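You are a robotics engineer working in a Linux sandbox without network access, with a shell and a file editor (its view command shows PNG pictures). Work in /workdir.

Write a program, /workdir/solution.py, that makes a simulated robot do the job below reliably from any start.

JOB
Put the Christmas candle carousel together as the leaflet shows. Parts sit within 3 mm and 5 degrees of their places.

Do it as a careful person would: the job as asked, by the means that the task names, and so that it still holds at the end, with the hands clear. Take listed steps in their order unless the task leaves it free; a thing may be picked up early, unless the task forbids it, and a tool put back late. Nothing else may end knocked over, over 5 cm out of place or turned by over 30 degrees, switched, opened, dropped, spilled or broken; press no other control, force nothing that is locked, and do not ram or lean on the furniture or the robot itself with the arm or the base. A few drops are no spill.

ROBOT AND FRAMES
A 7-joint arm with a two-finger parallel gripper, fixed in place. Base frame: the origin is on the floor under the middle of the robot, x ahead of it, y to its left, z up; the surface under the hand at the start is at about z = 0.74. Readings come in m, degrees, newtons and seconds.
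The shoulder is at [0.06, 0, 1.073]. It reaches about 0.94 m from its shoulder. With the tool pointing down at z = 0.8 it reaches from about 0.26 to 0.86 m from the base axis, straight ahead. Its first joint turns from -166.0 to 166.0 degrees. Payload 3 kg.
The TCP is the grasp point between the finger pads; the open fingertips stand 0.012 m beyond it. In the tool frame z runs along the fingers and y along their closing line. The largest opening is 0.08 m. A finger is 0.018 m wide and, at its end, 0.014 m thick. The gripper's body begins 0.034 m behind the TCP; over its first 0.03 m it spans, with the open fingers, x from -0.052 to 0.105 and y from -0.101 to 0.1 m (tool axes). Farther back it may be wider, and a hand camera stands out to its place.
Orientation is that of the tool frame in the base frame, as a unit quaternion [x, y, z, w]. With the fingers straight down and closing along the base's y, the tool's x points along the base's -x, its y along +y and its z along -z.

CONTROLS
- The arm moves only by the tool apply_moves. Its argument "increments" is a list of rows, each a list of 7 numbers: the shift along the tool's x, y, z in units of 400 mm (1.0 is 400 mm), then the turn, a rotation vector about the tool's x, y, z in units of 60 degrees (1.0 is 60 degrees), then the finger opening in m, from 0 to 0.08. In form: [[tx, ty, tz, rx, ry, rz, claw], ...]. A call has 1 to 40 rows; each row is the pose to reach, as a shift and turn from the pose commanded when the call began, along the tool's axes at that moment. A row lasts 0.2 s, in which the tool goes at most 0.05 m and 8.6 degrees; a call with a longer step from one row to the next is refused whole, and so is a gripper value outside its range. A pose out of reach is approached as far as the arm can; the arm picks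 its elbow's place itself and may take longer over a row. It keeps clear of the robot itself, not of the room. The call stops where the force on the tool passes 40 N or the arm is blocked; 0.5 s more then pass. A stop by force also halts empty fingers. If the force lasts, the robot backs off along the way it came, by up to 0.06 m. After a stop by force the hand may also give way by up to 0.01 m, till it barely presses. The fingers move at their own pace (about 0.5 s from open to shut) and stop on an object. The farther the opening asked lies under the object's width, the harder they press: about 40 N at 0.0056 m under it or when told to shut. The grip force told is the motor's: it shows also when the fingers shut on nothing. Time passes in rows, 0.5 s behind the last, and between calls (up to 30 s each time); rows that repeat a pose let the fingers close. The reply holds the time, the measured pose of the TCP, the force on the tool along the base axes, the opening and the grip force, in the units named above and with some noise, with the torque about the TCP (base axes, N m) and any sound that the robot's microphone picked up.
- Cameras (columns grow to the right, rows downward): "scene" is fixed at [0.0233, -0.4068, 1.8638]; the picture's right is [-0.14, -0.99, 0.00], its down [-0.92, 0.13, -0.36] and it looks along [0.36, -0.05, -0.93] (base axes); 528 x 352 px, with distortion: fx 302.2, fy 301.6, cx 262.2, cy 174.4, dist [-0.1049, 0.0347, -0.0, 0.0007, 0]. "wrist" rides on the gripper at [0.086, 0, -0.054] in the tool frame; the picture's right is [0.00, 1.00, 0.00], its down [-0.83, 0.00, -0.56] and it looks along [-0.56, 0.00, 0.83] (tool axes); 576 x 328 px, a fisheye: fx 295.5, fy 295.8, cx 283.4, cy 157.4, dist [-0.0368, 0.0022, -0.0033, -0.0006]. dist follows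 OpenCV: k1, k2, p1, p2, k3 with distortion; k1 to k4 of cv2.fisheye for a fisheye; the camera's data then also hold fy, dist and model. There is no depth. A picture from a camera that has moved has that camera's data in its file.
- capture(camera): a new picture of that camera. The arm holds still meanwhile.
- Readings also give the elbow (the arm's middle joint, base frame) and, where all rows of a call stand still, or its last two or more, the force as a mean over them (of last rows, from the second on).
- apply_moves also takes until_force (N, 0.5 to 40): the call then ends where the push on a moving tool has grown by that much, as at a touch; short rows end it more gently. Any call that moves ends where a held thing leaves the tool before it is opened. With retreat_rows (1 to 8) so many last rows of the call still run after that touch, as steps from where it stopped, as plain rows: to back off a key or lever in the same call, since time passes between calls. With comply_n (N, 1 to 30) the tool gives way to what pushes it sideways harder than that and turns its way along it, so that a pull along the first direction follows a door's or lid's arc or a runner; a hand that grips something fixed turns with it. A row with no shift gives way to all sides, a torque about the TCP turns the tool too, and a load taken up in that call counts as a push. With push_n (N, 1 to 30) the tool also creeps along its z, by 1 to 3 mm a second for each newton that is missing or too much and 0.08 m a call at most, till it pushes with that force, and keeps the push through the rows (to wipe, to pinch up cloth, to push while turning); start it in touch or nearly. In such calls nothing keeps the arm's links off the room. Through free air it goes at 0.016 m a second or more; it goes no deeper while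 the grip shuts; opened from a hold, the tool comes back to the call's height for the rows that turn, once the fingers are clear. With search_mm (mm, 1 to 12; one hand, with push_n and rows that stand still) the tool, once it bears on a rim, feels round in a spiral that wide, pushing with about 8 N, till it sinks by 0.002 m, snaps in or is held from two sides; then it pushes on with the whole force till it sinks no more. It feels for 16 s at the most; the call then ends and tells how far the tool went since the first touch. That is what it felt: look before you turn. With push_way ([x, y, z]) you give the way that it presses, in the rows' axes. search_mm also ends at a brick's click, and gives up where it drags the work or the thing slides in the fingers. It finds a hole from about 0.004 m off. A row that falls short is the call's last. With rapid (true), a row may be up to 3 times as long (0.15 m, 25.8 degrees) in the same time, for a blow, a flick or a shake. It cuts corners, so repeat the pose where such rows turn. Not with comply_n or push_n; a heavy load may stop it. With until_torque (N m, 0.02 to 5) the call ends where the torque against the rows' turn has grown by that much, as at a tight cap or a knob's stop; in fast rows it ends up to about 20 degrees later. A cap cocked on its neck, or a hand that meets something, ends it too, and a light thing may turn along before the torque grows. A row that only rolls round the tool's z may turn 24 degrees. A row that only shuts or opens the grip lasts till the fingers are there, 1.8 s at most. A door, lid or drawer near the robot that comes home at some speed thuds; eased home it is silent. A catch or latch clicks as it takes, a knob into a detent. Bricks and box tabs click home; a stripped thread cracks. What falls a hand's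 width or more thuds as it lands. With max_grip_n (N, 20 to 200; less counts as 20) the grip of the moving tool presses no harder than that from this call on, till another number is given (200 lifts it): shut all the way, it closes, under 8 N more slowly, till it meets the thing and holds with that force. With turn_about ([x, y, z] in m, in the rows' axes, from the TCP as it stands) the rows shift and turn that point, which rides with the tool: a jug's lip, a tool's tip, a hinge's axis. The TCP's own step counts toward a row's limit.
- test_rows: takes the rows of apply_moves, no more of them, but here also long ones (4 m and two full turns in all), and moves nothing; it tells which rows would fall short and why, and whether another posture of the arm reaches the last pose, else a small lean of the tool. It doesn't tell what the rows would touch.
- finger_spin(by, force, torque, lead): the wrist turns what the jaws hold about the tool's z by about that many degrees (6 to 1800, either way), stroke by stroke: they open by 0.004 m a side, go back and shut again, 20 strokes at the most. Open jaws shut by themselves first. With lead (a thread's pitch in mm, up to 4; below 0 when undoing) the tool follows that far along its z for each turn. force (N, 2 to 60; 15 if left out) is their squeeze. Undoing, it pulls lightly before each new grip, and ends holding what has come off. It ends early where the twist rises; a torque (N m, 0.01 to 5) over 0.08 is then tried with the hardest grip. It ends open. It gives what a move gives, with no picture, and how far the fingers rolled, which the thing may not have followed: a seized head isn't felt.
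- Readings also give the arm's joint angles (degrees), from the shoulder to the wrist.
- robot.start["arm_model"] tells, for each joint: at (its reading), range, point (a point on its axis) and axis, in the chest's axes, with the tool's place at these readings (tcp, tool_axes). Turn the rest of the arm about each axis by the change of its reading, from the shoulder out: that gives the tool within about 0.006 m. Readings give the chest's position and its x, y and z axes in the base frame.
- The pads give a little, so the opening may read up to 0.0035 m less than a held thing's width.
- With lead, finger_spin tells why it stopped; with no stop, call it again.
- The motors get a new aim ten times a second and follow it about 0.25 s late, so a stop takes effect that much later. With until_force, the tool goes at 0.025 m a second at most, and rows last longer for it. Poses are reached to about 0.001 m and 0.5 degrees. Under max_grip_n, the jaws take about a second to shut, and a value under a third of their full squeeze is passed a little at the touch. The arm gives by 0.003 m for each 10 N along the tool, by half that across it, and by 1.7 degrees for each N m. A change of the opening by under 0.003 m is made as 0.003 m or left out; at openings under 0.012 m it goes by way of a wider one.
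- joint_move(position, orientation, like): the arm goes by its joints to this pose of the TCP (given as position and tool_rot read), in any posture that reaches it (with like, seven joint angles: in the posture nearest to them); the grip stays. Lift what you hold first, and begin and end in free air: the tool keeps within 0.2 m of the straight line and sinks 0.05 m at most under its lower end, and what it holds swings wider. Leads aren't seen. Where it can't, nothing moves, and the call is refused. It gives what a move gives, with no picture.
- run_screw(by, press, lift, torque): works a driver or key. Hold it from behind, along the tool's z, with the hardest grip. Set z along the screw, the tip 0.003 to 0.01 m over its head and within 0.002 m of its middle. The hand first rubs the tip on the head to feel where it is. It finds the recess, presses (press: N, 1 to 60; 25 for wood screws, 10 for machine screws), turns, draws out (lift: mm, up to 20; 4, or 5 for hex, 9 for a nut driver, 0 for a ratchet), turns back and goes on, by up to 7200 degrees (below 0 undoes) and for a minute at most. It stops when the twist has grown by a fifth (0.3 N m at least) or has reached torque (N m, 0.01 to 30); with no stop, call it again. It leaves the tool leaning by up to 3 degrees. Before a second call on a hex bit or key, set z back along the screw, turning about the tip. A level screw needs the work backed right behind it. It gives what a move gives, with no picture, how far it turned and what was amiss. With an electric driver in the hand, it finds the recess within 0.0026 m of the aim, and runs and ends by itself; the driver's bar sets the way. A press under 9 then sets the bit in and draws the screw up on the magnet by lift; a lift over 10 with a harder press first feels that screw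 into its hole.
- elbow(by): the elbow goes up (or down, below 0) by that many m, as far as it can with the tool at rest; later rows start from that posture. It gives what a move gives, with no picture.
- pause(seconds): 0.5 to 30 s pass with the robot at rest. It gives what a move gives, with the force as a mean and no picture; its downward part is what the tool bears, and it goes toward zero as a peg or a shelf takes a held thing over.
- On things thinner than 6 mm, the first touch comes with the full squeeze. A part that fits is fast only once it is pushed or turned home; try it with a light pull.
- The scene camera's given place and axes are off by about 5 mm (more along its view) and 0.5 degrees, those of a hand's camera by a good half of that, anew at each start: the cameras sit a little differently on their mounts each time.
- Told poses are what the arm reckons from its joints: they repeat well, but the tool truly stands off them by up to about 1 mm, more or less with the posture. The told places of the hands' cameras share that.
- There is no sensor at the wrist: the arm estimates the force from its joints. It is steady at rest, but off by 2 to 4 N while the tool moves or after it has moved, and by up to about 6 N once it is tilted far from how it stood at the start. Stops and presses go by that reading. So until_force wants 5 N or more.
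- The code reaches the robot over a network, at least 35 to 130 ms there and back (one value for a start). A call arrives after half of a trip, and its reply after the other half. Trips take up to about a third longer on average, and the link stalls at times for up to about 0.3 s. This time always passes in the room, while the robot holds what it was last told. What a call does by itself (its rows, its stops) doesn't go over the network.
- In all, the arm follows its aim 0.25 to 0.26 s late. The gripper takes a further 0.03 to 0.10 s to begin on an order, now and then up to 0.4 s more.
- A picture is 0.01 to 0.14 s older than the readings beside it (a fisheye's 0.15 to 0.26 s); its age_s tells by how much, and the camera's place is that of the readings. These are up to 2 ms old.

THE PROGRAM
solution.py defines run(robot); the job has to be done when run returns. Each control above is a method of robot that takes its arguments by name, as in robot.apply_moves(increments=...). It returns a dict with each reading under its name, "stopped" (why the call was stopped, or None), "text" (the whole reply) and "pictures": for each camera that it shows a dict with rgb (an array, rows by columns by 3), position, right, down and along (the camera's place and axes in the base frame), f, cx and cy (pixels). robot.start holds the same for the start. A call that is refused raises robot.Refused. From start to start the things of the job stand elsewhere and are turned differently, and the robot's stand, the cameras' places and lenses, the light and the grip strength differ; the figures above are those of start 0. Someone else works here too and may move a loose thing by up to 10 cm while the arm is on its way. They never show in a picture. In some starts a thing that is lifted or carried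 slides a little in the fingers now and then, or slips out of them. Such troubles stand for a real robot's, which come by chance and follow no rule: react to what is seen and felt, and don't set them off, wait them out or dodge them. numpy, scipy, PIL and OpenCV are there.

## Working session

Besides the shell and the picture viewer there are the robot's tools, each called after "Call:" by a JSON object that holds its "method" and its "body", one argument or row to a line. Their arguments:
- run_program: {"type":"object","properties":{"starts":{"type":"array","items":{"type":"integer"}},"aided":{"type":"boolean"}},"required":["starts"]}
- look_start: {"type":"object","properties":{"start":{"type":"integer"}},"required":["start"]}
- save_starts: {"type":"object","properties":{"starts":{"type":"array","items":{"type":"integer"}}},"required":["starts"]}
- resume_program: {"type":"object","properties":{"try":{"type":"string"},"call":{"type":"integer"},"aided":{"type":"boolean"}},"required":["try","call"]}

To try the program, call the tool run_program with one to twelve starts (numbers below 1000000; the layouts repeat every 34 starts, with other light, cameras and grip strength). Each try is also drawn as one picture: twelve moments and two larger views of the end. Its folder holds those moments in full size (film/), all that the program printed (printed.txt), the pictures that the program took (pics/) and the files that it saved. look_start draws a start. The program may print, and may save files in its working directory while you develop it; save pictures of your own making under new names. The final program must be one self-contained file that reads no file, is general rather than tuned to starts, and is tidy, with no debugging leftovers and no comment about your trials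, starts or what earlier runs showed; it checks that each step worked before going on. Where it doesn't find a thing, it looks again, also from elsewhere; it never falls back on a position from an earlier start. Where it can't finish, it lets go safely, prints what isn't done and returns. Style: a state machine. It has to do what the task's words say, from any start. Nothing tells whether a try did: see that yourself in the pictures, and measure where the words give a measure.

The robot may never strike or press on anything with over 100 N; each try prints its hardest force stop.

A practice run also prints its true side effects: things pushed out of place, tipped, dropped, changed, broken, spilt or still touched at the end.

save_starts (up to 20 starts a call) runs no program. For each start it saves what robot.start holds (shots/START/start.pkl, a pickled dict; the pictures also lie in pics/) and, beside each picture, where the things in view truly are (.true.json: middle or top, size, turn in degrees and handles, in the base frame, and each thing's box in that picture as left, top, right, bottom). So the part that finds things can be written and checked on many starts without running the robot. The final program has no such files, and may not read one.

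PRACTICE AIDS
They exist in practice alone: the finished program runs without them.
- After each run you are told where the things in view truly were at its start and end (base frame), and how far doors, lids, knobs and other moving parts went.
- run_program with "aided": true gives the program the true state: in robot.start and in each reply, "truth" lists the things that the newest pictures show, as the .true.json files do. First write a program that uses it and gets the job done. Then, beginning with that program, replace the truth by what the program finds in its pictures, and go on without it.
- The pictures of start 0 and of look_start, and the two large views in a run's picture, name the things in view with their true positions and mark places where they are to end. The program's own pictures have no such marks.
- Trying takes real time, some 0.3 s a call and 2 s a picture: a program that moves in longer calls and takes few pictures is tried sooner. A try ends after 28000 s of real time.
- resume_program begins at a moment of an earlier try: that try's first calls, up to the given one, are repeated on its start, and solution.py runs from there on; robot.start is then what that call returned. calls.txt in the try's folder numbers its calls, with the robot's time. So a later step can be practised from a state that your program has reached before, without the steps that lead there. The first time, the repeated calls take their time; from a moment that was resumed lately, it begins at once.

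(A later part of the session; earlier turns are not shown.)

```bash
cd /workdir && cat src/h_plan.py
```

```text
# ---------------------------------------------------------------- planning

# The tool's pose in the part's frame before and after the fingers shut, the part's width there, and a price.
Grip = namedtuple("Grip", "before after width cost")
# A part's pose in a seat or, with no seat, on the table.
Goal = namedtuple("Goal", "seat pose cost")
Plan = namedtuple("Plan", "cost part grip pick_joints seat goal goal_joints")
PLAY, STANDOFF = 10 * MM, 60 * MM


def grips(spot, width, cost, azimuths=range(0, 360, 15), leans=(0, 15, -15, 30, -30, 45), frames=(np.eye(4),), rolls=(0,)):
    """Grips at a spot (mm) in each frame; `rolls` are angles about its x axis that the shutting fingers put right."""
    result = []
    for frame, azimuth, lean, roll in itertools.product(frames, azimuths, leans, rolls):
        tool = pose(turn(Z, azimuth) @ spot * MM, hand_axes(azimuth, lean))
        result.append(Grip(frame @ pose(axes=turn(X, roll)) @ tool, frame @ tool, width * MM, cost + (lean / 35) ** 2 + (roll / 16) ** 2))
    return result


def lying_grips(rise, height, width):
    """Grips for a round part that lies with its x axis downward, `rise` mm above its middle line."""
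    return grips((-rise, 0, height), width, 1, (0,), (35, 45, 55, 70, 90)) + grips((rise, 0, height), width, 1, (180,), (-55, -65, -90, -110))


BLOCK, ROOT, TAB = pose((22 * MM, 0, 6.8 * MM)), BLADE @ pose((15.2 * MM, 0, 0)), pose((0, 0, -16 * MM), turn(X, 180))
GRIPS = {
    "turntable": grips((0, 0, 122), 16, 0),
    "singer": grips((0, 0, 46), 16, 0, leans=(0, 20, 35, 40, 45)),
    "snowman": grips((0, 0, 41), 17.6, 0, leans=(0, 20, 35, 40, 45)),
    "post": grips((0, 0, 97), 17.6, 0),
    "cross": grips((0, 0, 14), 13, 0, (0,), (0,), ring(38, 4)) + grips((0, 0, 16), 13, 1.5, (0, 180), (0, 15, -15), ring(38, 4)),
    "candle": grips((0, 0, 55), 13.6, 0),
    "hub": grips((0, 0, 17), 53.8, 0),
    "vane": [grip for height in (7, 9) for grip in grips((0, 0, height), 11.6, (height - 7) / 4, (0,), (0, 10, -10), (BLOCK,),
                                                         (0, 7, -7, 14, -14, 19, 25, 30))],
}

# All grips, with those that serve only to lay a part down elsewhere; and the rests in which it may be let go there, with prices.
ALL_GRIPS = GRIPS | {
    "turntable": GRIPS["turntable"] + grips((0, 0, 75), 16, 1, (0, 15, -15), (50, 56, 62, 106)),
    "singer": GRIPS["singer"] + grips((0, 0, 46), 16, 1, leans=(-15, -30)) + lying_grips(9, 46, 16),
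    "snowman": GRIPS["snowman"] + grips((0, 0, 41), 17.6, 1, leans=(-15, -30)) + lying_grips(7.5, 41, 17.6),
    "post": GRIPS["post"] + lying_grips(7.5, 97, 17.6),
    "candle": GRIPS["candle"] + lying_grips(9.5, 58, 13.6),
    "hub": GRIPS["hub"] + grips((0, 0, 22), 53.8, 1, leans=(35, -55))
    + grips((0, 0, -1), 53.8, 1, (0, 180), (35, -55), (pose(axes=turn(X, 180)),)),
    "vane": GRIPS["vane"] + grips((0, 0, 8), 11.6, 0.5, (0, 180), (0, 10, -10, 22, -22, 34, -34), (BLOCK,), (0, 10, -10, 20, 30))
    + grips((0, 0, 7), 13.2, 0.5, (0, 180), (0, 15, -15), [BLOCK @ pose(axes=turn(X, roll)) for roll in (90, -90)], (0, 14, -14))
    + grips((0, 0, 15.2), 39.9, 1, (90, 270), (0,), (ROOT,)) + grips((0, 0, 17.5), 39.9, 2, (90, 270), (20, -20, 38, -38), (ROOT,))
    + grips((0, 0, 8.5), 34, 3, (0, 180), (0, 18, -18, 30, -30, 40, -40, 50), (BLADE @ pose((63 * MM, 0, 0), turn(X, 13)),))
    + grips((0, 0, 0), 9.6, 0.5, (90, 270), (0, 20, -20, 40, 55, 62, 68), (TAB,))
    + grips((0, 0, 10.7), 9.6, 1.5, (0, 180), (0,), [pose((0, 0, -13 * MM), turn(X, roll) @ turn(Z, 90)) for roll in (90, -90)], (11, -11)),
}
RELEASES = {"cross": {(0, 0, 0): 0}} | {name: {(0, 0, 0): 0, falls[0]: 20} for name, falls in FALLS.items()} | {
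    "vane": {(-25, 12, 1): 0, (-18, 12, 1): 0.3, (-50, 12, 1): 1, (-8, 10, 1): 1.5, (20, 12, 1): 2, (38, 14, 1): 3,
             (-70, 17, 1): 2, (-82, 19, 1): 3.5, (-90, 12, 1): 6, (172, 0, 1): 20},
}


def skin(xs, ys, zs, spacing):
    """Points on the faces of a box; sizes in mm."""
    grid = np.stack(np.meshgrid(*(np.linspace(a, b, 2 + int(abs(b - a) / spacing)) for a, b in (xs, ys, zs))), -1)
    outer = np.ones(grid.shape[:3], bool)
    outer[1:-1, 1:-1, 1:-1] = False
    return grid[outer] * MM


FINGER_POINTS = np.vstack([skin((-9, 9), (0, 14), (-10, 12), 6), skin((-10, 10), (6, 20), (-20, -14), 7), skin((-10, 10), (10, 27), (-34, -25), 7)])
HAND_POINTS = np.vstack([skin((-21, 21), (-101, 101), (-60, -34), 9), skin((-31, 31), (-102, 102), (-100, -68), 12),
                         skin((-52, -20), (-16, 16), (-82, -46), 9), skin((72, 106), (-15, 15), (-90, -53), 9),
                         skin((30, 72), (-15, 15), (-100, -78), 12), skin((-44, 44), (-90, 44), (-210, -106), 22)])
BALL_POINTS = unit(skin((-1, 1), (-1, 1), (-1, 1), 1.5))


class Relief:
    """The heights of all that stands on the table, grown sideways by each of several margins."""

    CELL, MARGINS, COSTS = 2 * MM, np.array([2, 4, 8, 20]) * MM, np.array([np.inf, 3.0, 1.0, 0.25, 0.0])

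    def __init__(self, bodies, table):
        self.corner = table.min(0) - 0.05
        heights = np.full(((table.max(0) + 0.05 - self.corner) / self.CELL).astype(int), TABLE, np.float32)
        self.maps = [heights]
        for body in bodies:
            points = place(body.pose, body.shape.points)
            low, high = np.transpose(self.cells(np.array([points.min(0), points.max(0)])))
            cells, eye = pixel_grid(low, high + 1, 1), body.centre + 100 * Z
            rays = unit(np.insert(self.corner + cells * self.CELL, 2, TABLE, 1) - eye)
            heights[tuple(cells.T)] = np.maximum(heights[tuple(cells.T)], eye[2] + rays[:, 2] * cast([body], eye, rays)[0])
        self.maps = [cv2.dilate(heights, cv2.getStructuringElement(cv2.MORPH_ELLIPSE, (2 * round(margin / self.CELL) + 1,) * 2))
                     for margin in self.MARGINS]

    def cells(self, points):
        cells = np.clip((points[..., :2] - self.corner) / self.CELL + 0.5, 0, np.array(self.maps[0].shape) - 1).astype(int)
        return cells[..., 0], cells[..., 1]

    def cost(self, points, headroom=1.0):
        """The price of each set of points for coming near things; `headroom` is the share of a margin needed above them."""
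        cells = self.cells(points)
        return self.COSTS[sum((points[..., 2] - heights[cells]).min(-1) > max(MM, headroom * margin)
                              for heights, margin in zip(self.maps, self.MARGINS))]

    def arm_cost(self, kinematics, joints):
        _, points, axes = kinematics.forward(joints)
        elbow, wrist, last = points[:, 3], points[:, 5], points[:, 6] - 0.1 * axes[:, 6]
        centres = [last, wrist + 0.065 * axes[:, 5], wrist - 0.065 * axes[:, 5]] + [wrist + share * (elbow - wrist) for share in (0, 0.2, 0.4, 0.7)]
        return self.cost((np.stack(centres, 1)[:, :, None] + 0.07 * BALL_POINTS).reshape(len(joints), -1, 3))


def placed(tools, points):
    return points @ tools[:, :3, :3].transpose(0, 2, 1) + tools[:, None, :3, 3]


def finger_points(openings):
    finger = FINGER_POINTS + np.reshape(openings, (-1, 1, 1)) / 2 * Y
    return np.concatenate([finger, finger * (1, -1, 1)], 1)


def clearance(body, point):
    """How far a body is from a point, seen from above."""
    return np.linalg.norm((place(body.pose, body.shape.points) - point)[:, :2], axis=1).min()


def stand_off(tool):
    """The pose from which the open fingers slide down along their pads to this one."""
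    return shifted(tool, STANDOFF * unit(Z - tool[2, 1] * tool[:3, 1]))


class Planner:
    """Chooses parts, grips, seats and ways so that the arm is at ease and keeps clear of things."""

    SPIN_COST, ELBOW_ROOM, BASE_REACH = 1.0, 0.25, 0.712

    def __init__(self, kinematics, bench):
        self.kinematics, self.bench = kinematics, bench
        self.random = np.random.default_rng(0)

    def relief(self, without=(), extra=()):
        return Relief([body for body in (*self.bench.bodies, *extra) if body not in without], self.bench.table)

    def rate(self, relief, tools, openings):
        """The price of each tool pose, and the posture in which the arm stands off from it."""
        _, first, back = np.unique(np.round(tools.reshape(-1, 16) + 0.1234567, 4), axis=0, return_index=True, return_inverse=True)
        tools, openings = tools[first], openings[first]
        costs, joints = np.full(len(tools), np.inf), np.zeros((len(tools), 7))
        for part in np.array_split(np.flatnonzero(tools[:, 2, 2] < -0.3), 1 + len(tools) // 300):
            costs[part] = (relief.cost(placed(tools[part], finger_points(openings[part])), 0)
                           + relief.cost(placed(tools[part], HAND_POINTS), 0.5))
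        free = np.flatnonzero(np.isfinite(costs))
        if len(free):
            low, low_strain = self.kinematics.postures(tools[free])
            above = np.array([stand_off(tool) for tool in tools[free]])
            joints[free], strain = self.kinematics.solve(above, low, 16)
            costs[free] += np.maximum(strain, low_strain) + relief.arm_cost(self.kinematics, low)
            costs[free[np.isinf(relief.cost(placed(above, HAND_POINTS), 0.5))]] = np.inf
        return costs[back], joints[back]

    def best(self, parts, goals, choices, whim=0.0):
        """The cheapest plan to bring one of some like parts to one of the goals; `whim` is a random extra price on grips."""
        before, after, widths, prices = map(np.array, zip(*choices))
        prices = prices + whim * self.random.random(len(prices)) + np.array([[goal.cost] for goal in goals])
        tools = np.concatenate([goal.pose @ after for goal in goals])
        goal_costs, goal_joints = self.rate(self.relief(parts[:1] * (len(parts) == 1)), tools, np.tile(widths + PLAY, len(goals)))
        plans = []
        for part in parts:
            pick_costs, pick_joints = 0.0, [None]
            if part in self.bench.bodies:
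                pick_costs, pick_joints = self.rate(self.relief([part]), settled(part) @ before, widths + PLAY)
            costs = goal_costs.reshape(prices.shape) + prices + pick_costs
            goal, grip = np.unravel_index(costs.argmin(), costs.shape)
            plans.append(Plan(costs.min(), part, choices[grip], pick_joints[grip], *goals[goal][:2], goal_joints[costs.argmin()]))
        return cheapest(plans)

    def turn_costs(self, name, frame, seats):
        """For each seat of the turntable or hub, and each 15 degrees of its turn: how much dearer it is to fill than at best."""
        relief = self.relief(self.bench.stack(self.bench.named(name)[0]), [Body(name, SHAPES[name], frame)])
        first = ROTOR[name][0]
        _, after, widths, prices = map(np.array, zip(*GRIPS[first.names[-1]]))
        tools = np.concatenate([frame @ turned @ first.frame @ after for turned in ring(0, 24)])
        costs = np.minimum(20, (self.rate(relief, tools, np.tile(widths + PLAY, 24))[0].reshape(24, -1) + prices).min(1))
        return np.array([np.roll(costs, -round(heading(seat.frame[:3, 0]) / 15)) for seat in seats]) - costs.min()

    def spin_for(self, seats):
        """By how many degrees to turn the turntable so that a figure's seat is easy to reach."""
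        costs = self.turn_costs("turntable", self.bench.carrier(seats[0]).pose, seats)
        turns = wrap(15.0 * np.arange(24))
        best = np.argmin(np.minimum(costs, self.SPIN_COST).sum(0) + np.abs(turns) / 2000)
        return turns[best] if costs[:, 0].min() > self.SPIN_COST else 0.0

    def base_shift(self):
        """The roomiest shift that brings the base's farthest candle within reach; zero if there is no need."""
        base = self.bench.named("base")[0]
        inward = (self.kinematics.shoulder - base.position) * (1, 1, 0)
        excess = np.linalg.norm(inward) - self.BASE_REACH
        if excess < 0 or all(seat in self.bench.seated for seat in CUPS):
            return np.zeros(3)
        fixed = self.bench.named("leaflet", "vane rack", "post rack")
        shifts = [(excess + 0.012) * (unit(inward) + side * np.cross(Z, unit(inward))) for side in (0, 0.25, -0.25, 0.5, -0.5)]
        return max(shifts, key=lambda shift: min([0.125] + [clearance(body, base.position + shift) for body in fixed]))

    def seat_goals(self, seats):
        name, carrier = seats[0].names[0], self.bench.carrier(seats[0])
        turns = ring(0, 360 // seats[0].period)
        costs = np.zeros(len(turns))
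        if name in ROTOR:
            later = self.turn_costs(name, carrier.pose @ seats[0].frame, ROTOR[name])
            costs = np.minimum(later, self.SPIN_COST if name == "turntable" else np.inf).sum(0)
        return [Goal(seat, carrier.pose @ seat.frame @ turned, cost) for seat in seats for turned, cost in zip(turns, costs - costs.min())]

    def table_goals(self, part):
        """Poses for a part at the roomiest spot in easy reach."""
        table = self.bench.table
        spots = np.insert(pixel_grid(table.min(0), table.max(0), 0.02), 2, TABLE, 1)
        spots = spots[np.linalg.norm(spots - self.bench.named("base")[0].position - self.base_shift(), axis=1) > self.ELBOW_ROOM + 0.02]
        others = np.vstack([place(body.pose, body.shape.points[::9]) for body in self.bench.bodies if body is not part])
        room = np.minimum(KDTree(others[:, :2]).query(spots[:, :2])[0], inset(table, spots))
        reach = np.linalg.norm((spots - self.kinematics.shoulder)[:, :2], axis=1)
        way = np.linalg.norm(spots - part.centre, axis=1)
        spot = spots[np.argmax(np.minimum(room, 0.13) - 1.5 * (reach - 0.5) ** 2 - 0.03 * way)]
        frames = [(turned @ resting(part.shape, *rest), cost)
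                  for turned in ring(0, 12) for rest, cost in RELEASES.get(part.name, {(0, 0, 0): 0.0}).items()]
        return [Goal(None, shifted(frame, (spot - place(frame, part.shape.centre)) * (1, 1, 0)), cost) for frame, cost in frames]

    def pick_costs(self, part, extra=()):
        before, _, widths, prices = map(np.array, zip(*ALL_GRIPS[part.name]))
        return prices + self.rate(self.relief([part], extra), settled(part) @ before, widths + PLAY)[0]

    def lay_aside(self, part, whim):
        handy = [ALL_GRIPS[part.name][number] for number in np.argsort(self.pick_costs(part))[:20]]
        return self.best([part], self.table_goals(part), handy, whim)

    def crowded(self, part):
        """Whether a part lies in the base's way, or will be too near the carousel to be gripped when its turn comes."""
        shift = self.base_shift()
        carousel = Body("carousel", carousel_shape(part.name), shifted(self.bench.named("base")[0].pose, shift))
        if np.linalg.norm(part.centre - carousel.position) > self.ELBOW_ROOM:
            return False
        return (shift.any() and clearance(part, carousel.position) < 0.115
                or self.pick_costs(part, [carousel]).min() > self.pick_costs(part).min() + 3)

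    def ladder(self, relief, points, tool, joints):
        """Poses with postures that lead up from a tool pose: straight up or, where that strains the arm, toward its middle reach."""
        shoulder, rungs = self.kinematics.shoulder, [(tool, joints)]
        easings = np.array(list(itertools.product((0, 0.015, 0.035), (0, 0.25))))
        while tool[2, 3] < TABLE + 0.42:
            outward = (tool[:3, 3] - 0.2 * tool[:3, 2] - shoulder) * (1, 1, 0)
            aside, upright = unit(0.48 * unit(outward) - outward), spin_of(swing(tool[:3, 2], -Z))
            tools = np.array([pose(tool[:3, 3] + 0.04 * Z + shift * aside, spin(share * upright) @ tool[:3, :3]) for shift, share in easings])
            postures, strain = self.kinematics.solve(tools, [joints] * len(tools), 12)
            costs = strain + easings @ (30, 2)
            costs[1:] += 4 * relief.cost(placed(tools[1:], points) - 0.02 * Z)
            costs[np.abs(postures - joints).max(1) > 30] = np.inf
            if np.isinf(costs.min()):
                break
            tool, joints = tools[costs.argmin()], postures[costs.argmin()]
            rungs.append((tool, joints))
        return rungs

    def route(self, start, end, load, floor):
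        """Poses that lead up from the start, poses with postures between which the joints swing clear, and poses down to the end."""
        relief, points = self.relief(), np.vstack([HAND_POINTS, finger_points(0.08)[0], finger_points(0.02)[0], load])
        ladders = [self.ladder(relief, points, *start), self.ladder(relief, points, *end)]
        best, least = None, np.inf
        for detour, height in itertools.product((False, True), np.arange(floor, TABLE + 0.46, 0.04)):
            up, down = (rungs[:1 + sum(tool[2, 3] < height for tool, _ in rungs)] for rungs in ladders)
            stops = [up[-1], down[-1]]
            if detour:
                high = [(np.clip(heading(tool[:3, 3] - self.kinematics.shoulder) - joints[2], -155, 155), 0, joints[2], 105, 0, 75, joints[6])
                        for tool, joints in stops]
                stops[1:1] = zip(self.kinematics.forward(high)[0], np.array(high))
            path = np.vstack([np.linspace(first[1], second[1], 40) for first, second in zip(stops, stops[1:])])
            nearness = relief.cost(placed(self.kinematics.forward(path)[0], points), 2).max()
            cost = 4 * nearness + 0.3 * relief.arm_cost(self.kinematics, path).max() + 0.5 * detour + height - floor
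            if cost < least:
                best, least = ([tool for tool, _ in up], stops, [tool for tool, _ in down[::-1]]), cost
            if cost < 0.5:
                break
        if least > 5:
            raise Trouble("the arm finds no clear way")
        log("route", least, len(best[1])) if least > 0.5 else 0
        return best


def cheapest(plans):
    return min(plans, key=lambda plan: plan.cost)
```

```bash
cd /workdir && cat src/i_job.py
```

```text
# ---------------------------------------------------------------- the job

class Job:
    """A state machine: each state is a method that returns the next one."""

    PATIENCE, ROUNDS, DETOUR_COST = 8, 80, 5.0
    # Where each try at a seat aims, in mm along and across the camera's view.
    NUDGES = ((0, 0), (0, 0), (0.8, 0), (-0.8, 0), (1.7, 0), (-1.7, 0), (0, 0.7), (0, -0.7), (2.7, 0), (-2.7, 0))

    def __init__(self, robot):
        self.robot, self.arm = robot, Arm(robot)
        self.scene = View(robot.start["pictures"]["scene"])
        self.bench = Bench(table_top([self.scene]))
        self.planner = Planner(self.arm.kinematics, self.bench)
        self.mount = inverse(self.arm.tool) @ View.told(robot.start["pictures"]["wrist"])
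        self.centred = False
        self.plan = self.held = None
        self.troubles = self.pokes = self.rounds = 0

    def run(self, state):
        while state:
            try:
                state = state()
            except (Trouble, self.robot.Refused) as trouble:
                print(f"{state.__name__}: {trouble}")
                self.troubles += 1
                state = None if state == self.finish else self.finish if self.troubles > self.PATIENCE + 3 else self.recover
        for step in STEPS:
            count = sum(seat not in self.bench.seated for seat in step)
            if count:
                print(f"Not done: {count} x {' or '.join(step[0].names)} on the {step[0].carrier}")

    # ---- looking

    def look(self):
        self.arm.rest()
        picture = self.robot.capture(camera="wrist")["pictures"]["wrist"]
        view = View(picture, self.arm.tool @ self.mount, self.arm.tool, self.arm.opening, 1.5 if self.bench.bodies else 4, self.bench.table)
        if self.held is not None:
            self.check_grip()
            view.hand.append(Body(self.plan.part.name, self.plan.part.shape, view.tool @ self.held))
        return view

    def overlook(self, point, yaw=0):
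        """A view of a point on the table from high above."""
        shoulder, height = self.arm.kinematics.shoulder, 0.39 if self.held is None else 0.47
        bearing, distance = heading(point[:2] - shoulder[:2]), np.linalg.norm(point[:2] - shoulder[:2])
        for limit in (0.56, 0.5, 0.44):
            radius = np.clip(distance, 0.44, limit) if yaw else np.clip(distance - 0.12, 0.33, limit)
            axes = hand_axes(bearing + yaw, -20 if yaw else np.clip(np.degrees(np.arctan2(distance - radius, height)) - 29, -22, 15))
            eye = shoulder * (1, 1, 0) + radius * toward(bearing) + (TABLE + height) * Z
            tool = pose(eye - axes @ self.mount[:3, 3], axes)
            joints, strain = self.arm.kinematics.postures([tool])
            if np.isfinite(strain[0]):
                break
        self.travel(tool, joints[0], TABLE + 0.29)
        return self.look()

    def look_round(self, point, spread=0.13):
        left = np.cross(Z, unit(point * (1, 1, 0)))
        return [self.overlook(point + side * left + self.jitter()) for side in (-spread, spread)]

    def tour(self):
        """Views of the whole table."""
        table = self.bench.table
        middle, along = table.mean(0), unit(max(np.diff(table, axis=0), key=np.linalg.norm))
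        back = along[::-1] * (1, -1) * np.sign(along[::-1] * (1, -1) @ middle)
        front, left = middle + back * ((table - middle) @ back).min(), back[::-1] * (-1, 1)
        stations = ((0.3, 0.14, 0), (0.42, 0.38, 0), (0.14, 0.38, 0), (-0.14, 0.38, 0), (-0.42, 0.38, 0),
                    (-0.3, 0.14, 0), (-0.1, 0.22, -85), (0.1, 0.22, 85))
        return [self.overlook(front + side * left + depth * back + self.jitter()[:2], yaw) for side, depth, yaw in stations]

    def jitter(self):
        """Makes a repeated look come from elsewhere."""
        return self.planner.random.uniform(-0.025, 0.025, 3) * min(self.troubles, 3)

    def expect(self, views, body):
        if not self.bench.locate(views, body):
            if body in self.bench.loose(*GRIPS):
                self.bench.bodies.remove(body)
            raise Trouble(f"the {body.name} is not where it was")

    def check_grip(self):
        if self.held is not None and self.arm.opening < 0.4 * self.plan.grip.width:
            self.held = self.bench.in_hand = None
            raise Trouble(f"the {self.plan.part.name} has left the fingers")

    def measure_hold(self, view):
        """Finds how the part lies in the fingers now. One view tells little of a slim part's depth, so a slide has to be plain."""
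        load = view.hand[-1]
        expected = best = load.pose
        upright = pose(view.tool[:3, 3], hand_axes(heading(view.tool[:3, 1]) - 90))
        quality = max(0.2, agreement([view], load, self.bench.bodies))
        depth, pitch, plain = (0.6, 1, 0.06) if load.name in PERIODS else (0.08, 0.03, 0.1)
        usual = (depth, 0.3 if self.centred else 2, 0.6, 0.7, pitch, 0.5)
        notes = [quality] #dev
        for slack, tries, gain in ((usual, 1, 0.02), ((1, 0.3, 3, 0.7, 0.03, 0.5), 4, plain), ((3, 0.5, 3, 2, 6, 1), 8, 1.2 * plain)):
            load.expect(expected, slack, upright)
            result = refit([view], load, self.bench.bodies, 0.75, tries)
            notes.append(result) #dev
            if result > quality + gain:
                best, quality = load.pose, result
        load.pose = best
        change = inverse(view.tool) @ best @ inverse(self.held)
        log("hold", change[:3, 3] / MM, np.degrees(spin_of(change)), np.array(notes + [0]), 'foot', (change @ self.held - self.held)[:3, 3] / MM, self.arm.opening / MM)
        if not self.centred and quality > 0.7:
            # The fingers centre what they hold, so a sideways offset is the camera's.
            centring, self.centred = pose(-change[1, 3] * Y), True
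            self.mount, change = centring @ self.mount, centring @ change
        self.held = change @ self.held
        self.plan.part.pose = load.pose = view.tool @ self.held

    # ---- moving

    def travel(self, goal, joints, floor=TABLE + 0.12):
        load = np.zeros((0, 3)) if self.held is None else place(self.held, self.plan.part.shape.points[::5])
        for _ in range(3):
            up, stops, down = self.planner.route((self.arm.aim, self.arm.joints), (goal, joints), load, floor)
            self.arm.move(*up[1:])
            # The arm picks its own posture on the way up, and the route holds only for the one foreseen.
            if np.abs(self.arm.joints - stops[0][1]).max() < 12:
                break
        for stop in stops[1:]:
            self.arm.jump(*stop)
        self.arm.move(*down[1:], until_force=15)

    def target(self, height=0.0):
        """The tool's pose with the held part that high above its goal."""
        goal = self.plan.goal
        if self.plan.seat:
            return self.bench.carrier(self.plan.seat).pose @ shifted(goal, height * Z) @ inverse(self.held)
        return shifted(goal, height * Z) @ inverse(self.held)

    def height(self):
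        return (self.arm.tool - self.target())[2, 3]

    def lower(self, height, step, force):
        """Goes straight down to that height above the goal, or till the part bears on something."""
        way = self.target(height)[2, 3] - self.arm.aim[2, 3]
        if way < 0:
            self.arm.glide(shifted(self.arm.aim, way * Z), step=step, until_force=force)
        log("lower", force, (self.arm.tool - self.target())[:3, 3] / MM, self.arm.force, bool(self.arm.stopped))

    def let_go(self):
        self.arm.fingers(max(self.arm.opening, self.plan.grip.width) + PLAY, 3)
        self.plan.part.pose, self.held, self.bench.in_hand = self.arm.tool @ self.held, None, None
        self.bench.bodies.append(self.plan.part)
        self.arm.move(stand_off(self.arm.aim), step=0.015)

    def shove(self, body, grip, motions):
        """Grips a thing where it stands and takes it, with all that is on it, through some motions; all in its own frame."""
        above = stand_off(body.pose @ grip)
        self.arm.fingers(0.04)
        self.travel(above, self.arm.kinematics.postures([above])[0][0])
        self.expect([self.look()], body)
        self.arm.move(body.pose @ grip, until_force=10)
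        self.arm.fingers(0.014, 4)
        if self.arm.opening > 0.026:
            raise Trouble(f"the fingers missed the {body.name}")
        self.arm.move(*(body.pose @ motion @ grip for motion in motions), step=0.006)
        self.arm.fingers(0.034, 3)
        self.arm.move(stand_off(self.arm.aim), step=0.015)
        self.bench.move(body, body.pose @ motions[-1] @ inverse(body.pose))
        self.expect([self.look()], body)
        return self.choose

    def adopt(self, plan):
        if np.isinf(plan.cost):
            raise Trouble(f"there is no way to handle the {plan.part.name}")
        self.plan, self.pokes = plan, 0
        if plan.seat:
            self.plan = plan._replace(goal=inverse(self.bench.carrier(plan.seat).pose) @ plan.goal)
        log("PLAN", plan.part.name, plan.part.centre, plan.cost, 'seat' if plan.seat else 'TABLE', plan.grip.after[:3, 3] / MM, 'lean', np.degrees(np.arcsin(-0.999 * plan.grip.after[2, 0])), 'roll', apart(plan.grip.before, plan.grip.after)[1], plan.pick_joints, plan.goal_joints)
        return self.pick if self.held is None else self.carry

    def find_again(self, part):
        self.bench.bodies.remove(part)
        self.bench.review(self.look_round(part.centre))
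        log("found", [(body.centre, Rotation.from_matrix(body.pose[:3, :3]).as_euler("xyz", True).round()) for body in self.bench.bodies[-1:]])
        return self.choose

    # ---- states

    def survey(self):
        """Finds the table and all on it, and fits the camera's place on the hand."""
        bench, shoulder = self.bench, self.arm.kinematics.shoulder[:2]
        views = [self.overlook(shoulder + 0.48 * unit(bench.table.mean(0) - shoulder))]
        bench.table = table_top([self.scene] + views)
        views += self.tour()
        bench.table = table_top(views)
        for view in views:
            view.table = bench.table
        for _ in range(2):
            bench.bodies = []
            bench.seek(views)
            standing = [body for body in bench.named("base", *GRIPS) if body.name != "vane" and body.pose[2, 2] > 0.99]
            for body in standing:
                body.expect(pose((*body.position[:2], 0), turn(Z, heading(body.pose[:3, 0]))) @ resting(body.shape, *RESTS[body.name][0]),
                            (5, 5, 0.01, 0.01, 0.01, 8))
            self.mount = self.mount @ fit(views, standing, bench.bodies, (5, 3, 2), (4, 4, 4, 0.5, 0.5, 0.5))
        log("survey", len(bench.bodies), self.mount[:3, 3] / MM, min(agreement(views, b, bench.bodies) for b in bench.bodies))
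        return self.choose

    def choose(self):
        """Plans the next part of the leaflet; one that cannot go straight to its seat is first laid down elsewhere."""
        bench, planner, seats = self.bench, self.planner, self.bench.open_seats()
        self.rounds += 1
        if self.troubles > self.PATIENCE or self.rounds > self.ROUNDS:
            return self.finish
        if not seats:
            return self.inspect
        names, whim = [name for name in seats[0].names if bench.loose(name)], 0.7 * max(0, self.troubles - 1)
        if not names or not bench.named(seats[0].carrier):
            raise Trouble(f"not in sight: {', '.join(bench.missing())}")
        for part in filter(planner.crowded, bench.loose(*GRIPS)):
            plan = planner.lay_aside(part, whim)
            if np.isfinite(plan.cost) and self.troubles < 4:
                return self.adopt(plan)
        if planner.base_shift().any() and self.troubles < 4:
            return self.pull
        if seats[0] in ROTOR["turntable"] and planner.spin_for(seats):
            return self.spin
        goals = planner.seat_goals(seats)
        plan = cheapest(planner.best(bench.loose(name), goals, GRIPS[name], whim) for name in names)
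        if plan.cost > self.DETOUR_COST:
            aside = cheapest(planner.lay_aside(part, whim) for part in bench.loose(*names))
            if aside.cost + self.DETOUR_COST < plan.cost:
                plan = aside
        return self.adopt(plan)

    def pull(self):
        """Draws the base nearer by an empty candle cup."""
        base, shoulder = self.bench.named("base")[0], self.arm.kinematics.shoulder
        cups = [seat.frame for seat in CUPS if seat not in self.bench.seated]
        cup = min(cups, key=lambda frame: np.linalg.norm((base.pose @ frame)[:3, 3] - shoulder))
        log("PULL", self.planner.base_shift() / MM)
        return self.shove(base, cup @ pose(0.018 * Z, hand_axes(180)), [pose(self.planner.base_shift() @ base.pose[:3, :3])])

    def spin(self):
        """Turns the turntable by its shaft till an empty peg faces the arm."""
        turntable, degrees = self.bench.named("turntable")[0], self.planner.spin_for(self.bench.open_seats())
        outward = heading(-local(turntable.pose, self.arm.kinematics.shoulder))
        log("SPIN", degrees)
        return self.shove(turntable, pose(0.128 * Z, hand_axes(outward + 45 - degrees / 2)),
                          [pose(axes=turn(Z, share * degrees)) for share in (0.5, 1)])

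    def pick(self):
        """Looks at the part from close by, grips it and lifts it."""
        part, grip = self.plan.part, self.plan.grip
        planned = settled(part) @ grip.before
        self.arm.fingers(grip.width + PLAY)
        self.travel(stand_off(planned), self.plan.pick_joints)
        views = [self.look()]
        self.expect(views, part)
        tool = settled(part) @ grip.before
        if np.any(np.greater(apart(planned, tool), (0.01, 10))):
            return self.choose
        self.arm.move(stand_off(tool))
        self.arm.move(tool, step=0.01, until_force=10)
        self.expect(views + [self.look()], part)
        self.arm.fingers(0, 4)
        offset = inverse(self.arm.tool) @ settled(part) @ grip.before
        log("grasp", self.arm.opening / MM, offset[:3, 3] / MM, np.degrees(spin_of(offset)), self.arm.force)
        if not max(0.4 * grip.width, grip.width - 4 * MM) < self.arm.opening < grip.width + 6 * MM:
            raise Trouble(f"the fingers missed the {part.name}")
        self.held = pose(offset[:3, 3] * (1, 0, 1), spin(spin_of(offset) * Y)) @ inverse(grip.after)
        self.bench.bodies.remove(part)
        self.bench.in_hand = part.name
        self.arm.move(shifted(self.arm.aim, 0.05 * Z), step=0.01)
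        self.measure_hold(self.look())
        return self.carry

    def carry(self):
        goal = self.target(0.045 + self.plan.seat.depth if self.plan.seat else 0.04)
        self.travel(goal, self.arm.kinematics.solve([goal], [self.plan.goal_joints], 16)[0][0])
        return self.align if self.plan.seat else self.set_down

    def align(self):
        """Comes down to just above the seat, comparing the held part with the carrier on the way."""
        seat = self.plan.seat
        for gap in (8 * MM, 3 * MM):
            view = self.look()
            self.expect([view], self.bench.carrier(seat))
            self.measure_hold(view)
            ahead = turn(Z, heading(self.arm.tool[:3, 1]) - 90)
            goal = shifted(self.target(seat.depth + gap), ahead @ (*self.NUDGES[self.pokes], 0) * MM)
            if apart(self.arm.aim, goal)[1] > 20:
                raise Trouble(f"the {self.plan.part.name} or its seat has turned")
            self.arm.move(shifted(goal, max(0, self.arm.aim[2, 3] - goal[2, 3]) * Z), goal, step=0.01, degrees=4, rest=1)
        return self.push

    def push(self):
        """Feels whether the part enters, and only then presses it home."""
        depth = self.plan.seat.depth
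        self.lower(depth - 8 * MM, 1.2 * MM, 6)
        if self.height() < depth - 4.5 * MM:
            for force, gap in ((7, 0.8 * MM), (16, 1.4 * MM), (28, 2.8 * MM)):
                self.lower(-force * 0.5 * MM, 2 * MM, force)
                if self.height() < gap:
                    return self.release
        self.pokes += 1
        self.arm.move(shifted(self.arm.aim, (depth + 0.02 - self.height()) * Z), step=0.006)
        if self.pokes == len(self.NUDGES):
            raise Trouble(f"the {self.plan.part.name} does not go in")
        return self.align

    def release(self):
        """Lets go and sees whether the part sits."""
        seat, part = self.plan.seat, self.plan.part
        self.let_go()
        part.pose, self.bench.seated[seat] = self.bench.carrier(seat).pose @ self.plan.goal, part
        views = [self.look()]
        self.bench.locate(views, self.bench.carrier(seat))
        if not self.bench.confirm(views, seat):
            raise Trouble(f"the {part.name} does not sit")
        if seat.carrier != "hub":
            # The base stands on the table, so a height that it seems to have is the camera's error.
            self.mount = shifted(self.mount, 0.4 * (self.bench.named("base")[0].position[2] - TABLE) * Z)
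        log("SEATED", part.name, "pokes", self.pokes, self.mount[2, 3] / MM)
        self.troubles = 0
        return self.choose

    def set_down(self):
        self.measure_hold(self.look())
        self.arm.move(self.target(0.012), step=0.01)
        self.lower(0, 2 * MM, 6)
        self.let_go()
        return self.find_again(self.plan.part)

    def recover(self):
        """Backs away and looks at how things are now, near by at first and then all over the table."""
        self.arm.rest()
        spot = self.arm.tool[:3, 3]
        self.check_grip()
        if self.held is None and self.arm.claw < self.arm.opening + MM:
            self.arm.fingers(self.arm.opening + PLAY / 2, 3)
        if spot[2] < TABLE + 0.25:
            self.arm.glide(stand_off(self.arm.aim), step=0.015)
        if not self.bench.bodies:
            return self.survey
        self.bench.review(self.look_round(spot))
        if self.bench.missing() or self.troubles % 3 == 0:
            views = self.tour()
            for seat in self.bench.open_seats():
                for part in self.bench.loose(*seat.names):
                    self.bench.bodies.remove(part)
            self.bench.review(views)
        return self.choose if self.held is None else self.reconsider

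    def reconsider(self):
        """Plans anew with the part in the hand; after repeated trouble it is laid down, to be gripped afresh."""
        part, seats = self.plan.part, self.bench.open_seats()
        self.measure_hold(self.look())
        hold = [Grip(inverse(self.held), inverse(self.held), self.plan.grip.width, 0.0)]
        plan = None
        if self.troubles < 3 and seats and part.name in seats[0].names:
            plan = self.planner.best([part], self.planner.seat_goals(seats), hold)
        if plan is None or np.isinf(plan.cost):
            plan = self.planner.best([part], self.planner.table_goals(part), hold)
        return self.adopt(plan)

    def inspect(self):
        self.bench.review(self.look_round(self.bench.named("base")[0].centre, 0.2))
        return self.choose if self.bench.open_seats() else self.finish

    def finish(self):
        """Puts down whatever is still held and lifts the hand clear."""
        if self.held is not None:
            self.arm.glide(shifted(self.arm.aim, (TABLE - self.arm.aim[2, 3]) * Z), step=0.004, until_force=6)
            self.let_go()
        while self.arm.tool[2, 3] < TABLE + 0.27:
            self.arm.move(stand_off(self.arm.aim))


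def run(robot):
    job = Job(robot)
    job.run(job.survey)
```

```bash
cd /workdir && cat src/g_arm.py src/c_parts.py
```

```text
# ---------------------------------------------------------------- the arm

class Trouble(Exception):
    """A step did not work out."""


def hand_axes(azimuth, lean=0.0):
    """Fingers down, camera looking toward the azimuth; a positive lean swings the fingers that way."""
    return turn(Z, azimuth) @ turn(Y, -lean) @ np.diag([-1.0, 1.0, -1.0])


class Kinematics:
    """Forward and inverse kinematics for many postures at once; angles in degrees."""

    def __init__(self, start):
        model, chest = start["arm_model"], np.array(start["chest position"])
        self.zero = np.array(model["at"], float)
        self.low, self.high = np.array(model["range"], float).T
        self.points, self.axes = np.array(model["point"]) + chest, unit(model["axis"])
        self.tool = pose(start["position"], Rotation.from_quat(start["tool_rot"]).as_matrix())
        self.shoulder = self.points[0]

    def forward(self, joints):
        """Tool poses, and a point and the direction of each joint's axis."""
        angles = np.radians(np.atleast_2d(joints) - self.zero)
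        frames = np.tile(np.eye(4), (len(angles), 1, 1))
        step, points, axes = frames.copy(), [], []
        for point, axis, a in zip(self.points, self.axes, angles.T[:, :, None, None]):
            points.append(frames[:, :3, :3] @ point + frames[:, :3, 3])
            axes.append(frames[:, :3, :3] @ axis)
            skew = np.cross(np.eye(3), axis)
            step[:, :3, :3] = np.eye(3) + np.sin(a) * skew + (1 - np.cos(a)) * (skew @ skew)
            step[:, :3, 3] = point - step[:, :3, :3] @ point
            frames = frames @ step
        return frames @ self.tool, np.stack(points, 1), np.stack(axes, 1)

    def strain(self, joints):
        """Per joint: how awkward a posture is."""
        near_limit = np.maximum(0, 1 - np.minimum(joints - self.low, self.high - joints) / (20, 20, 20, 14, 20, 25, 25))
        result = 3 * near_limit ** 2 + (joints / (1e3, 1e3, 50, 1e3, 75, 1e3, 1e3)) ** 2
        result[..., 3] += 3 * np.maximum(0, np.maximum((52 - joints[..., 3]) / 25, (joints[..., 3] - 158) / 14)) ** 2
        result[..., 5] += 0.5 * np.exp(-(joints[..., 5] / 15) ** 2)
        return result

    def solve(self, goals, joints, rounds=36):
        """Postures near the given ones that reach the goals, and their strain (infinite where none does)."""
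        goals, joints = np.array(goals), np.array(joints, float)
        low, high, free = self.low + (3, 3, 3, 25, 3, 4, 10), self.high - (4, 4, 4, 4, 4, 4, 10), np.ones(joints.shape)
        for count in range(rounds):
            tools, points, axes = self.forward(joints)
            twists = Rotation.from_matrix(goals[:, :3, :3] @ tools[:, :3, :3].transpose(0, 2, 1)).as_rotvec()
            error = np.hstack([goals[:, :3, 3] - tools[:, :3, 3], 0.3 * twists])
            slopes = np.concatenate([np.cross(axes, tools[:, None, :3, 3] - points), 0.3 * axes], 2) * free[:, :, None]
            ease = 2 * (self.strain(joints - 0.5) - self.strain(joints + 0.5)) * (count < rounds - 6)
            ease /= np.maximum(1, np.abs(ease).max(1, keepdims=True) / 0.15)
            wanted = error - np.einsum("njk,nj->nk", slopes, ease)
            square = slopes.transpose(0, 2, 1) @ slopes + 2e-4 * np.eye(6)
            step = ease + (slopes @ np.linalg.solve(square, wanted[:, :, None]))[:, :, 0]
            step *= np.minimum(1, 0.4 / (np.abs(step).max(1, keepdims=True) + 1e-9))
            moved = joints + np.degrees(step)
            joints = np.clip(moved, low, high)
            free = (moved > low) & (moved < high)
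        return joints, np.where(np.linalg.norm(error, axis=1) < 0.5 * MM, self.strain(joints).sum(1), np.inf)

    def postures(self, goals):
        """The easiest posture for each goal, and its strain."""
        goals = np.array(goals)
        bearing, seeds = heading((goals[:, :3, 3] - self.shoulder).T), []
        roll = wrap(bearing - heading(goals[:, :3, 1].T) + 135) - 45
        for side, pitch in ((0, 25), (-1, 25), (1, 25), (-1, -25), (1, -25)):
            seed = np.tile([60.0 * side, pitch, -65 * side, 130, 1.4 * pitch * side, 50, 0], (len(goals), 1))
            seed[:, 0] += bearing
            seed[:, 6] = np.clip(roll, self.low[6] + 15, self.high[6] - 15)
            seeds.append(seed)
        joints, strain = self.solve(np.tile(goals, (len(seeds), 1, 1)), np.vstack(seeds))
        best = strain.reshape(len(seeds), -1).argmin(0) * len(goals) + np.arange(len(goals))
        return joints[best], strain[best]


class Arm:
    """Moves the tool to poses in the base frame and keeps the newest readings."""

    def __init__(self, robot):
        self.robot = robot
        self.kinematics = Kinematics(robot.start)
        self.claw = 0.08
        self._read(robot.start)
        self.aim = self.tool

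    def _read(self, reply):
        self.tool = pose(reply["position"], Rotation.from_quat(reply["tool_rot"]).as_matrix())
        self.joints = np.array(reply["joint angles"], float)
        self.force = np.array(reply.get("mean force", reply["contact_force"]), float) #dev
        self.opening = reply["width"]
        self.text = reply["text"]
        self.short = "out of reach" in self.text
        self.stopped = reply["stopped"]
        log("HEARD", [line for line in self.text.split("\n") if "sound" in line.lower() or "heard" in line.lower()]) if "sound" in self.text.lower() or "heard" in self.text.lower() else 0
        if self.stopped or self.short:
            self.aim = self.tool

    def _rows(self, goals, **options):
        steps = [inverse(self.aim) @ goal for goal in goals]
        rows = [[*map(float, step[:3, 3] / 0.4), *map(float, np.degrees(spin_of(step)) / 60), float(self.claw)]
                for step in steps]
        reply = self.robot.apply_moves(increments=rows, **options)
        path, self.aim = [self.aim, *goals], goals[-1]
        self._read(reply)
        if "on the row's line" in self.text:
            self.aim = min(map(self._nearest, path, goals), key=lambda frame: apart(frame, self.tool))

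    def _nearest(self, start, end):
        way = (end - start)[:3, 3]
        return between(start, end, np.clip((self.tool - start)[:3, 3] @ way / (way @ way + 1e-12), 0, 1))

    def glide(self, *goals, step=0.042, degrees=7.5, rest=0, **options):
        """Goes through the goals in straight lines; tells whether it got to the last."""
        path = [self.aim]
        for goal in goals:
            start = path[-1]
            distance, bend = apart(start, goal)
            count = max(1, int(np.ceil(max(distance / step, bend / degrees))))
            path += [between(start, goal, (k + 1) / count) for k in range(count)]
        path = path[1:] + path[-1:] * rest
        for first in range(0, len(path), 40):
            self._rows(path[first:first + 40], **options)
            if self.stopped or self.short:
                return False
        return True

    def move(self, *goals, **options):
        """Like glide, through what should be free air."""
        if goals and not self.glide(*goals, **options):
            raise Trouble(self.stopped or "the pose is out of reach")

    def jump(self, goal, joints):
        """Goes by the joints; a long or sagging way in stages."""
        heights = self.kinematics.forward(np.linspace(self.joints, joints, 9))[0][:, 2, 3]
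        length, sag = np.abs((joints - self.joints) / (50, 60, 60, 80, 120, 90, 200)).max(), heights[[0, -1]].min() - heights.min()
        stages = np.linspace(self.joints, joints, 2 + int(length + np.sqrt(sag / 0.012)))[1:]
        for tool, like in zip([*self.kinematics.forward(stages)[0][:-1], goal], stages):
            reply = self.robot.joint_move(position=tool[:3, 3].tolist(), like=like.tolist(),
                                          orientation=Rotation.from_matrix(tool[:3, :3]).as_quat().tolist())
            self.aim = tool
            self._read(reply)
            if self.stopped:
                raise Trouble(self.stopped)

    def rest(self):
        self._read(self.robot.pause(seconds=0.5))

    def fingers(self, opening, rest=1):
        self.claw = min(0.08, opening)
        self.glide(self.aim, rest=rest)


# ---------------------------------------------------------------- the kit and the hand

def ring(radius, count, first=0.0, height=0.0):
    """Frames spread round a circle, each with its x axis pointing outward; sizes in mm."""
    return [pose((radius * toward(a) + height * Z) * MM, turn(Z, a)) for a in first + np.arange(count) * 360 / count]


def base_shape():
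    shape = Shape().lathe(BROWN, [(95.4, 0), (101.7, 3.9), (101.7, 12.2), (100.7, 14), (97.8, 18)])
    shape.lathe(BRASS, [(11.9, 18), (11.9, 22)]).lathe(STEEL, [(3, 22), (3, 74.2)])
    for a in range(0, 360, 90):
        shape.lathe(WOOD, [(3.9, 18), (3.9, 32.6), (3.2, 33.6)], 62 * toward(a))
        shape.lathe(BRASS, [(13.8, 18), (13.8, 20.2), (10.45, 20.2), (10.45, 32.8)], 83 * toward(a + 45))
        shape.lathe(HOLE, [(7.4, 32.8), (7.4, 32.85)], 83 * toward(a + 45))
    return shape.done()


def turntable_shape():
    shape = Shape().lathe(WOOD, [(44.6, 0), (44.6, 6), (8, 6), (8, 133.7), (3.85, 133.7), (3.85, 148), (3, 149)])
    for a in range(0, 360, 120):
        shape.lathe(BROWN, [(2.8, 6), (2.8, 15.4)], 30 * toward(a))
    return shape.done()


def snowman_shape():
    shape = Shape().lathe(WHITE, [(12, 0), (12, 18), (5.9, 26), (8.7, 35), (5.2, 42)])
    return shape.lathe(BLACK, [(9, 42), (9, 44), (5.8, 44), (5.8, 53)]).done()


def singer_shape():
    shape = Shape().lathe(BLUE, [(12, 0), (12, 12), (7, 34), (3.3, 36)]).lathe(OTHER, [(3.3, 36), (6.6, 42), (6.4, 46)])
    return shape.lathe(BLUE, [(8, 46), (8, 48), (1, 59)]).done()


def post_shape():
    return Shape().lathe(WOOD, [(9.8, 0), (9.8, 19), (6.6, 23), (8.8, 31), (7, 42), (7, 86), (8.6, 94), (5.5, 100),
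                                (8.9, 101.2), (8.9, 105.2), (3.9, 105.2), (3.9, 118), (3.1, 119)]).done()


def candle_shape():
    return Shape().lathe(RED, [(6.8, 0), (6.8, 65.4), (2.6, 72)]).done()


def cross_shape():
    shape = Shape().lathe(BROWN, [(20, 0), (20, 9.9)]).lathe(HOLE, [(9.3, 9.9), (9.3, 9.95)])
    shape.box(BROWN, (-62, 62), (-6.5, 6.5), (0, 9.9)).box(BROWN, (-6.5, 6.5), (-62, 62), (0, 9.9))
    for a in range(0, 360, 90):
        shape.lathe(BROWN, [(12, 0), (12, 9.9)], 62 * toward(a)).lathe(HOLE, [(4.45, 9.9), (4.45, 9.95)], 62 * toward(a))
    return shape.done()


def hub_shape():
    shape = Shape().lathe(RED, [(26, 0), (26.9, 1), (26.9, 22), (26, 23)]).lathe(HOLE, [(4.1, 23), (4.1, 23.05)])
    for frame in ring(17.5, 6):
        shape.box(HOLE, (-5.1, 5.1), (-2.6, 2.6), (23, 23.05), frame)
    return shape.done()


BLADE = pose((0, 0, 6.6 * MM), turn(X, 25))


def vane_shape():
    shape = Shape().box(WOOD, (-4.8, 4.8), (-2.35, 2.35), (-16.1, 13.4)).box(WOOD, (4.8, 11.8), (-2.35, 2.35), (0, 13.4))
    block = [(-5, 0.2), (5, 0.2), (5.8, 1), (5.8, 12.6), (5, 13.4), (-5, 13.4), (-5.8, 12.6), (-5.8, 1)]
    shape.prism(WOOD, block, 11.8, 35.1, pose(axes=np.array([Y, Z, X]).T))
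    shape.box(TOP, (-4.6, 11.8), (-2.35, 2.35), (13.4, 13.45)).box(TOP, (11.8, 34.9), (-5, 5), (13.4, 13.45))
    half = [(35.1, 8.2), (82.3, 21.1), (87.1, 20.4), (97.9, 13.1), (99.8, 9)]
    return shape.prism(WOOD, [(x, -y) for x, y in half] + half[::-1], -1.15, 1.15, BLADE).done()


def vane_rack_shape():
    shape = Shape(2.5).box(BROWN, (-19.7, 29.8), (-159.7, 159.7), (0, 22.8)).box(BROWN, (-19, 39.9), (-159.7, 159.7), (0, 7.5))
    for y in np.arange(-135, 136, 54):
        shape.box(HOLE, (-5.4, 5.4), (y - 2.9, y + 2.9), (22.8, 22.85))
    return shape.done()


def post_rack_shape():
    return Shape(2.5).box(BROWN, (-99.5, 99.5), (-77, 22), (0, 6)).box(BROWN, (-99.5, 99.5), (-77, -33), (0, 18)).done()


def leaflet_shape():
    return Shape(6).prism(WHITE, [(0, 0), (300, 0), (150, 260)], -211, 211, pose(axes=turn(X, 90))).done()


def fingers_shape(opening, margin):
    """What the wrist camera sees of the hand."""
    shape = Shape(20).box(HAND, (-22, 19 + margin), (-105, 105), (-80, -34 + margin))
    inner, outer = opening / MM / 2 - margin, opening / MM / 2 + margin
    pad = [(inner, 10 + margin), (inner, -10 - margin), (outer + 15, -10 - margin), (outer + 14, 10 + margin)]
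    stem = [(inner + 7, 0), (inner + 7, -10), (inner + 17, -34), (outer + 29, -34), (outer + 26, -24), (outer + 15, 0)]
    for side, outline in itertools.product((1, -1), (pad, stem)):
        shape.prism(HAND, outline, -9.5 - margin, 9.5 + margin, pose(axes=np.array([side * Y, Z, side * X]).T))
    return shape.done()


SHAPES = {"leaflet": leaflet_shape(), "base": base_shape(), "vane rack": vane_rack_shape(), "post rack": post_rack_shape(), "turntable": turntable_shape(),
          "hub": hub_shape(), "cross": cross_shape(), "post": post_shape(), "candle": candle_shape(),
          "singer": singer_shape(), "snowman": snowman_shape(), "vane": vane_shape()}
```

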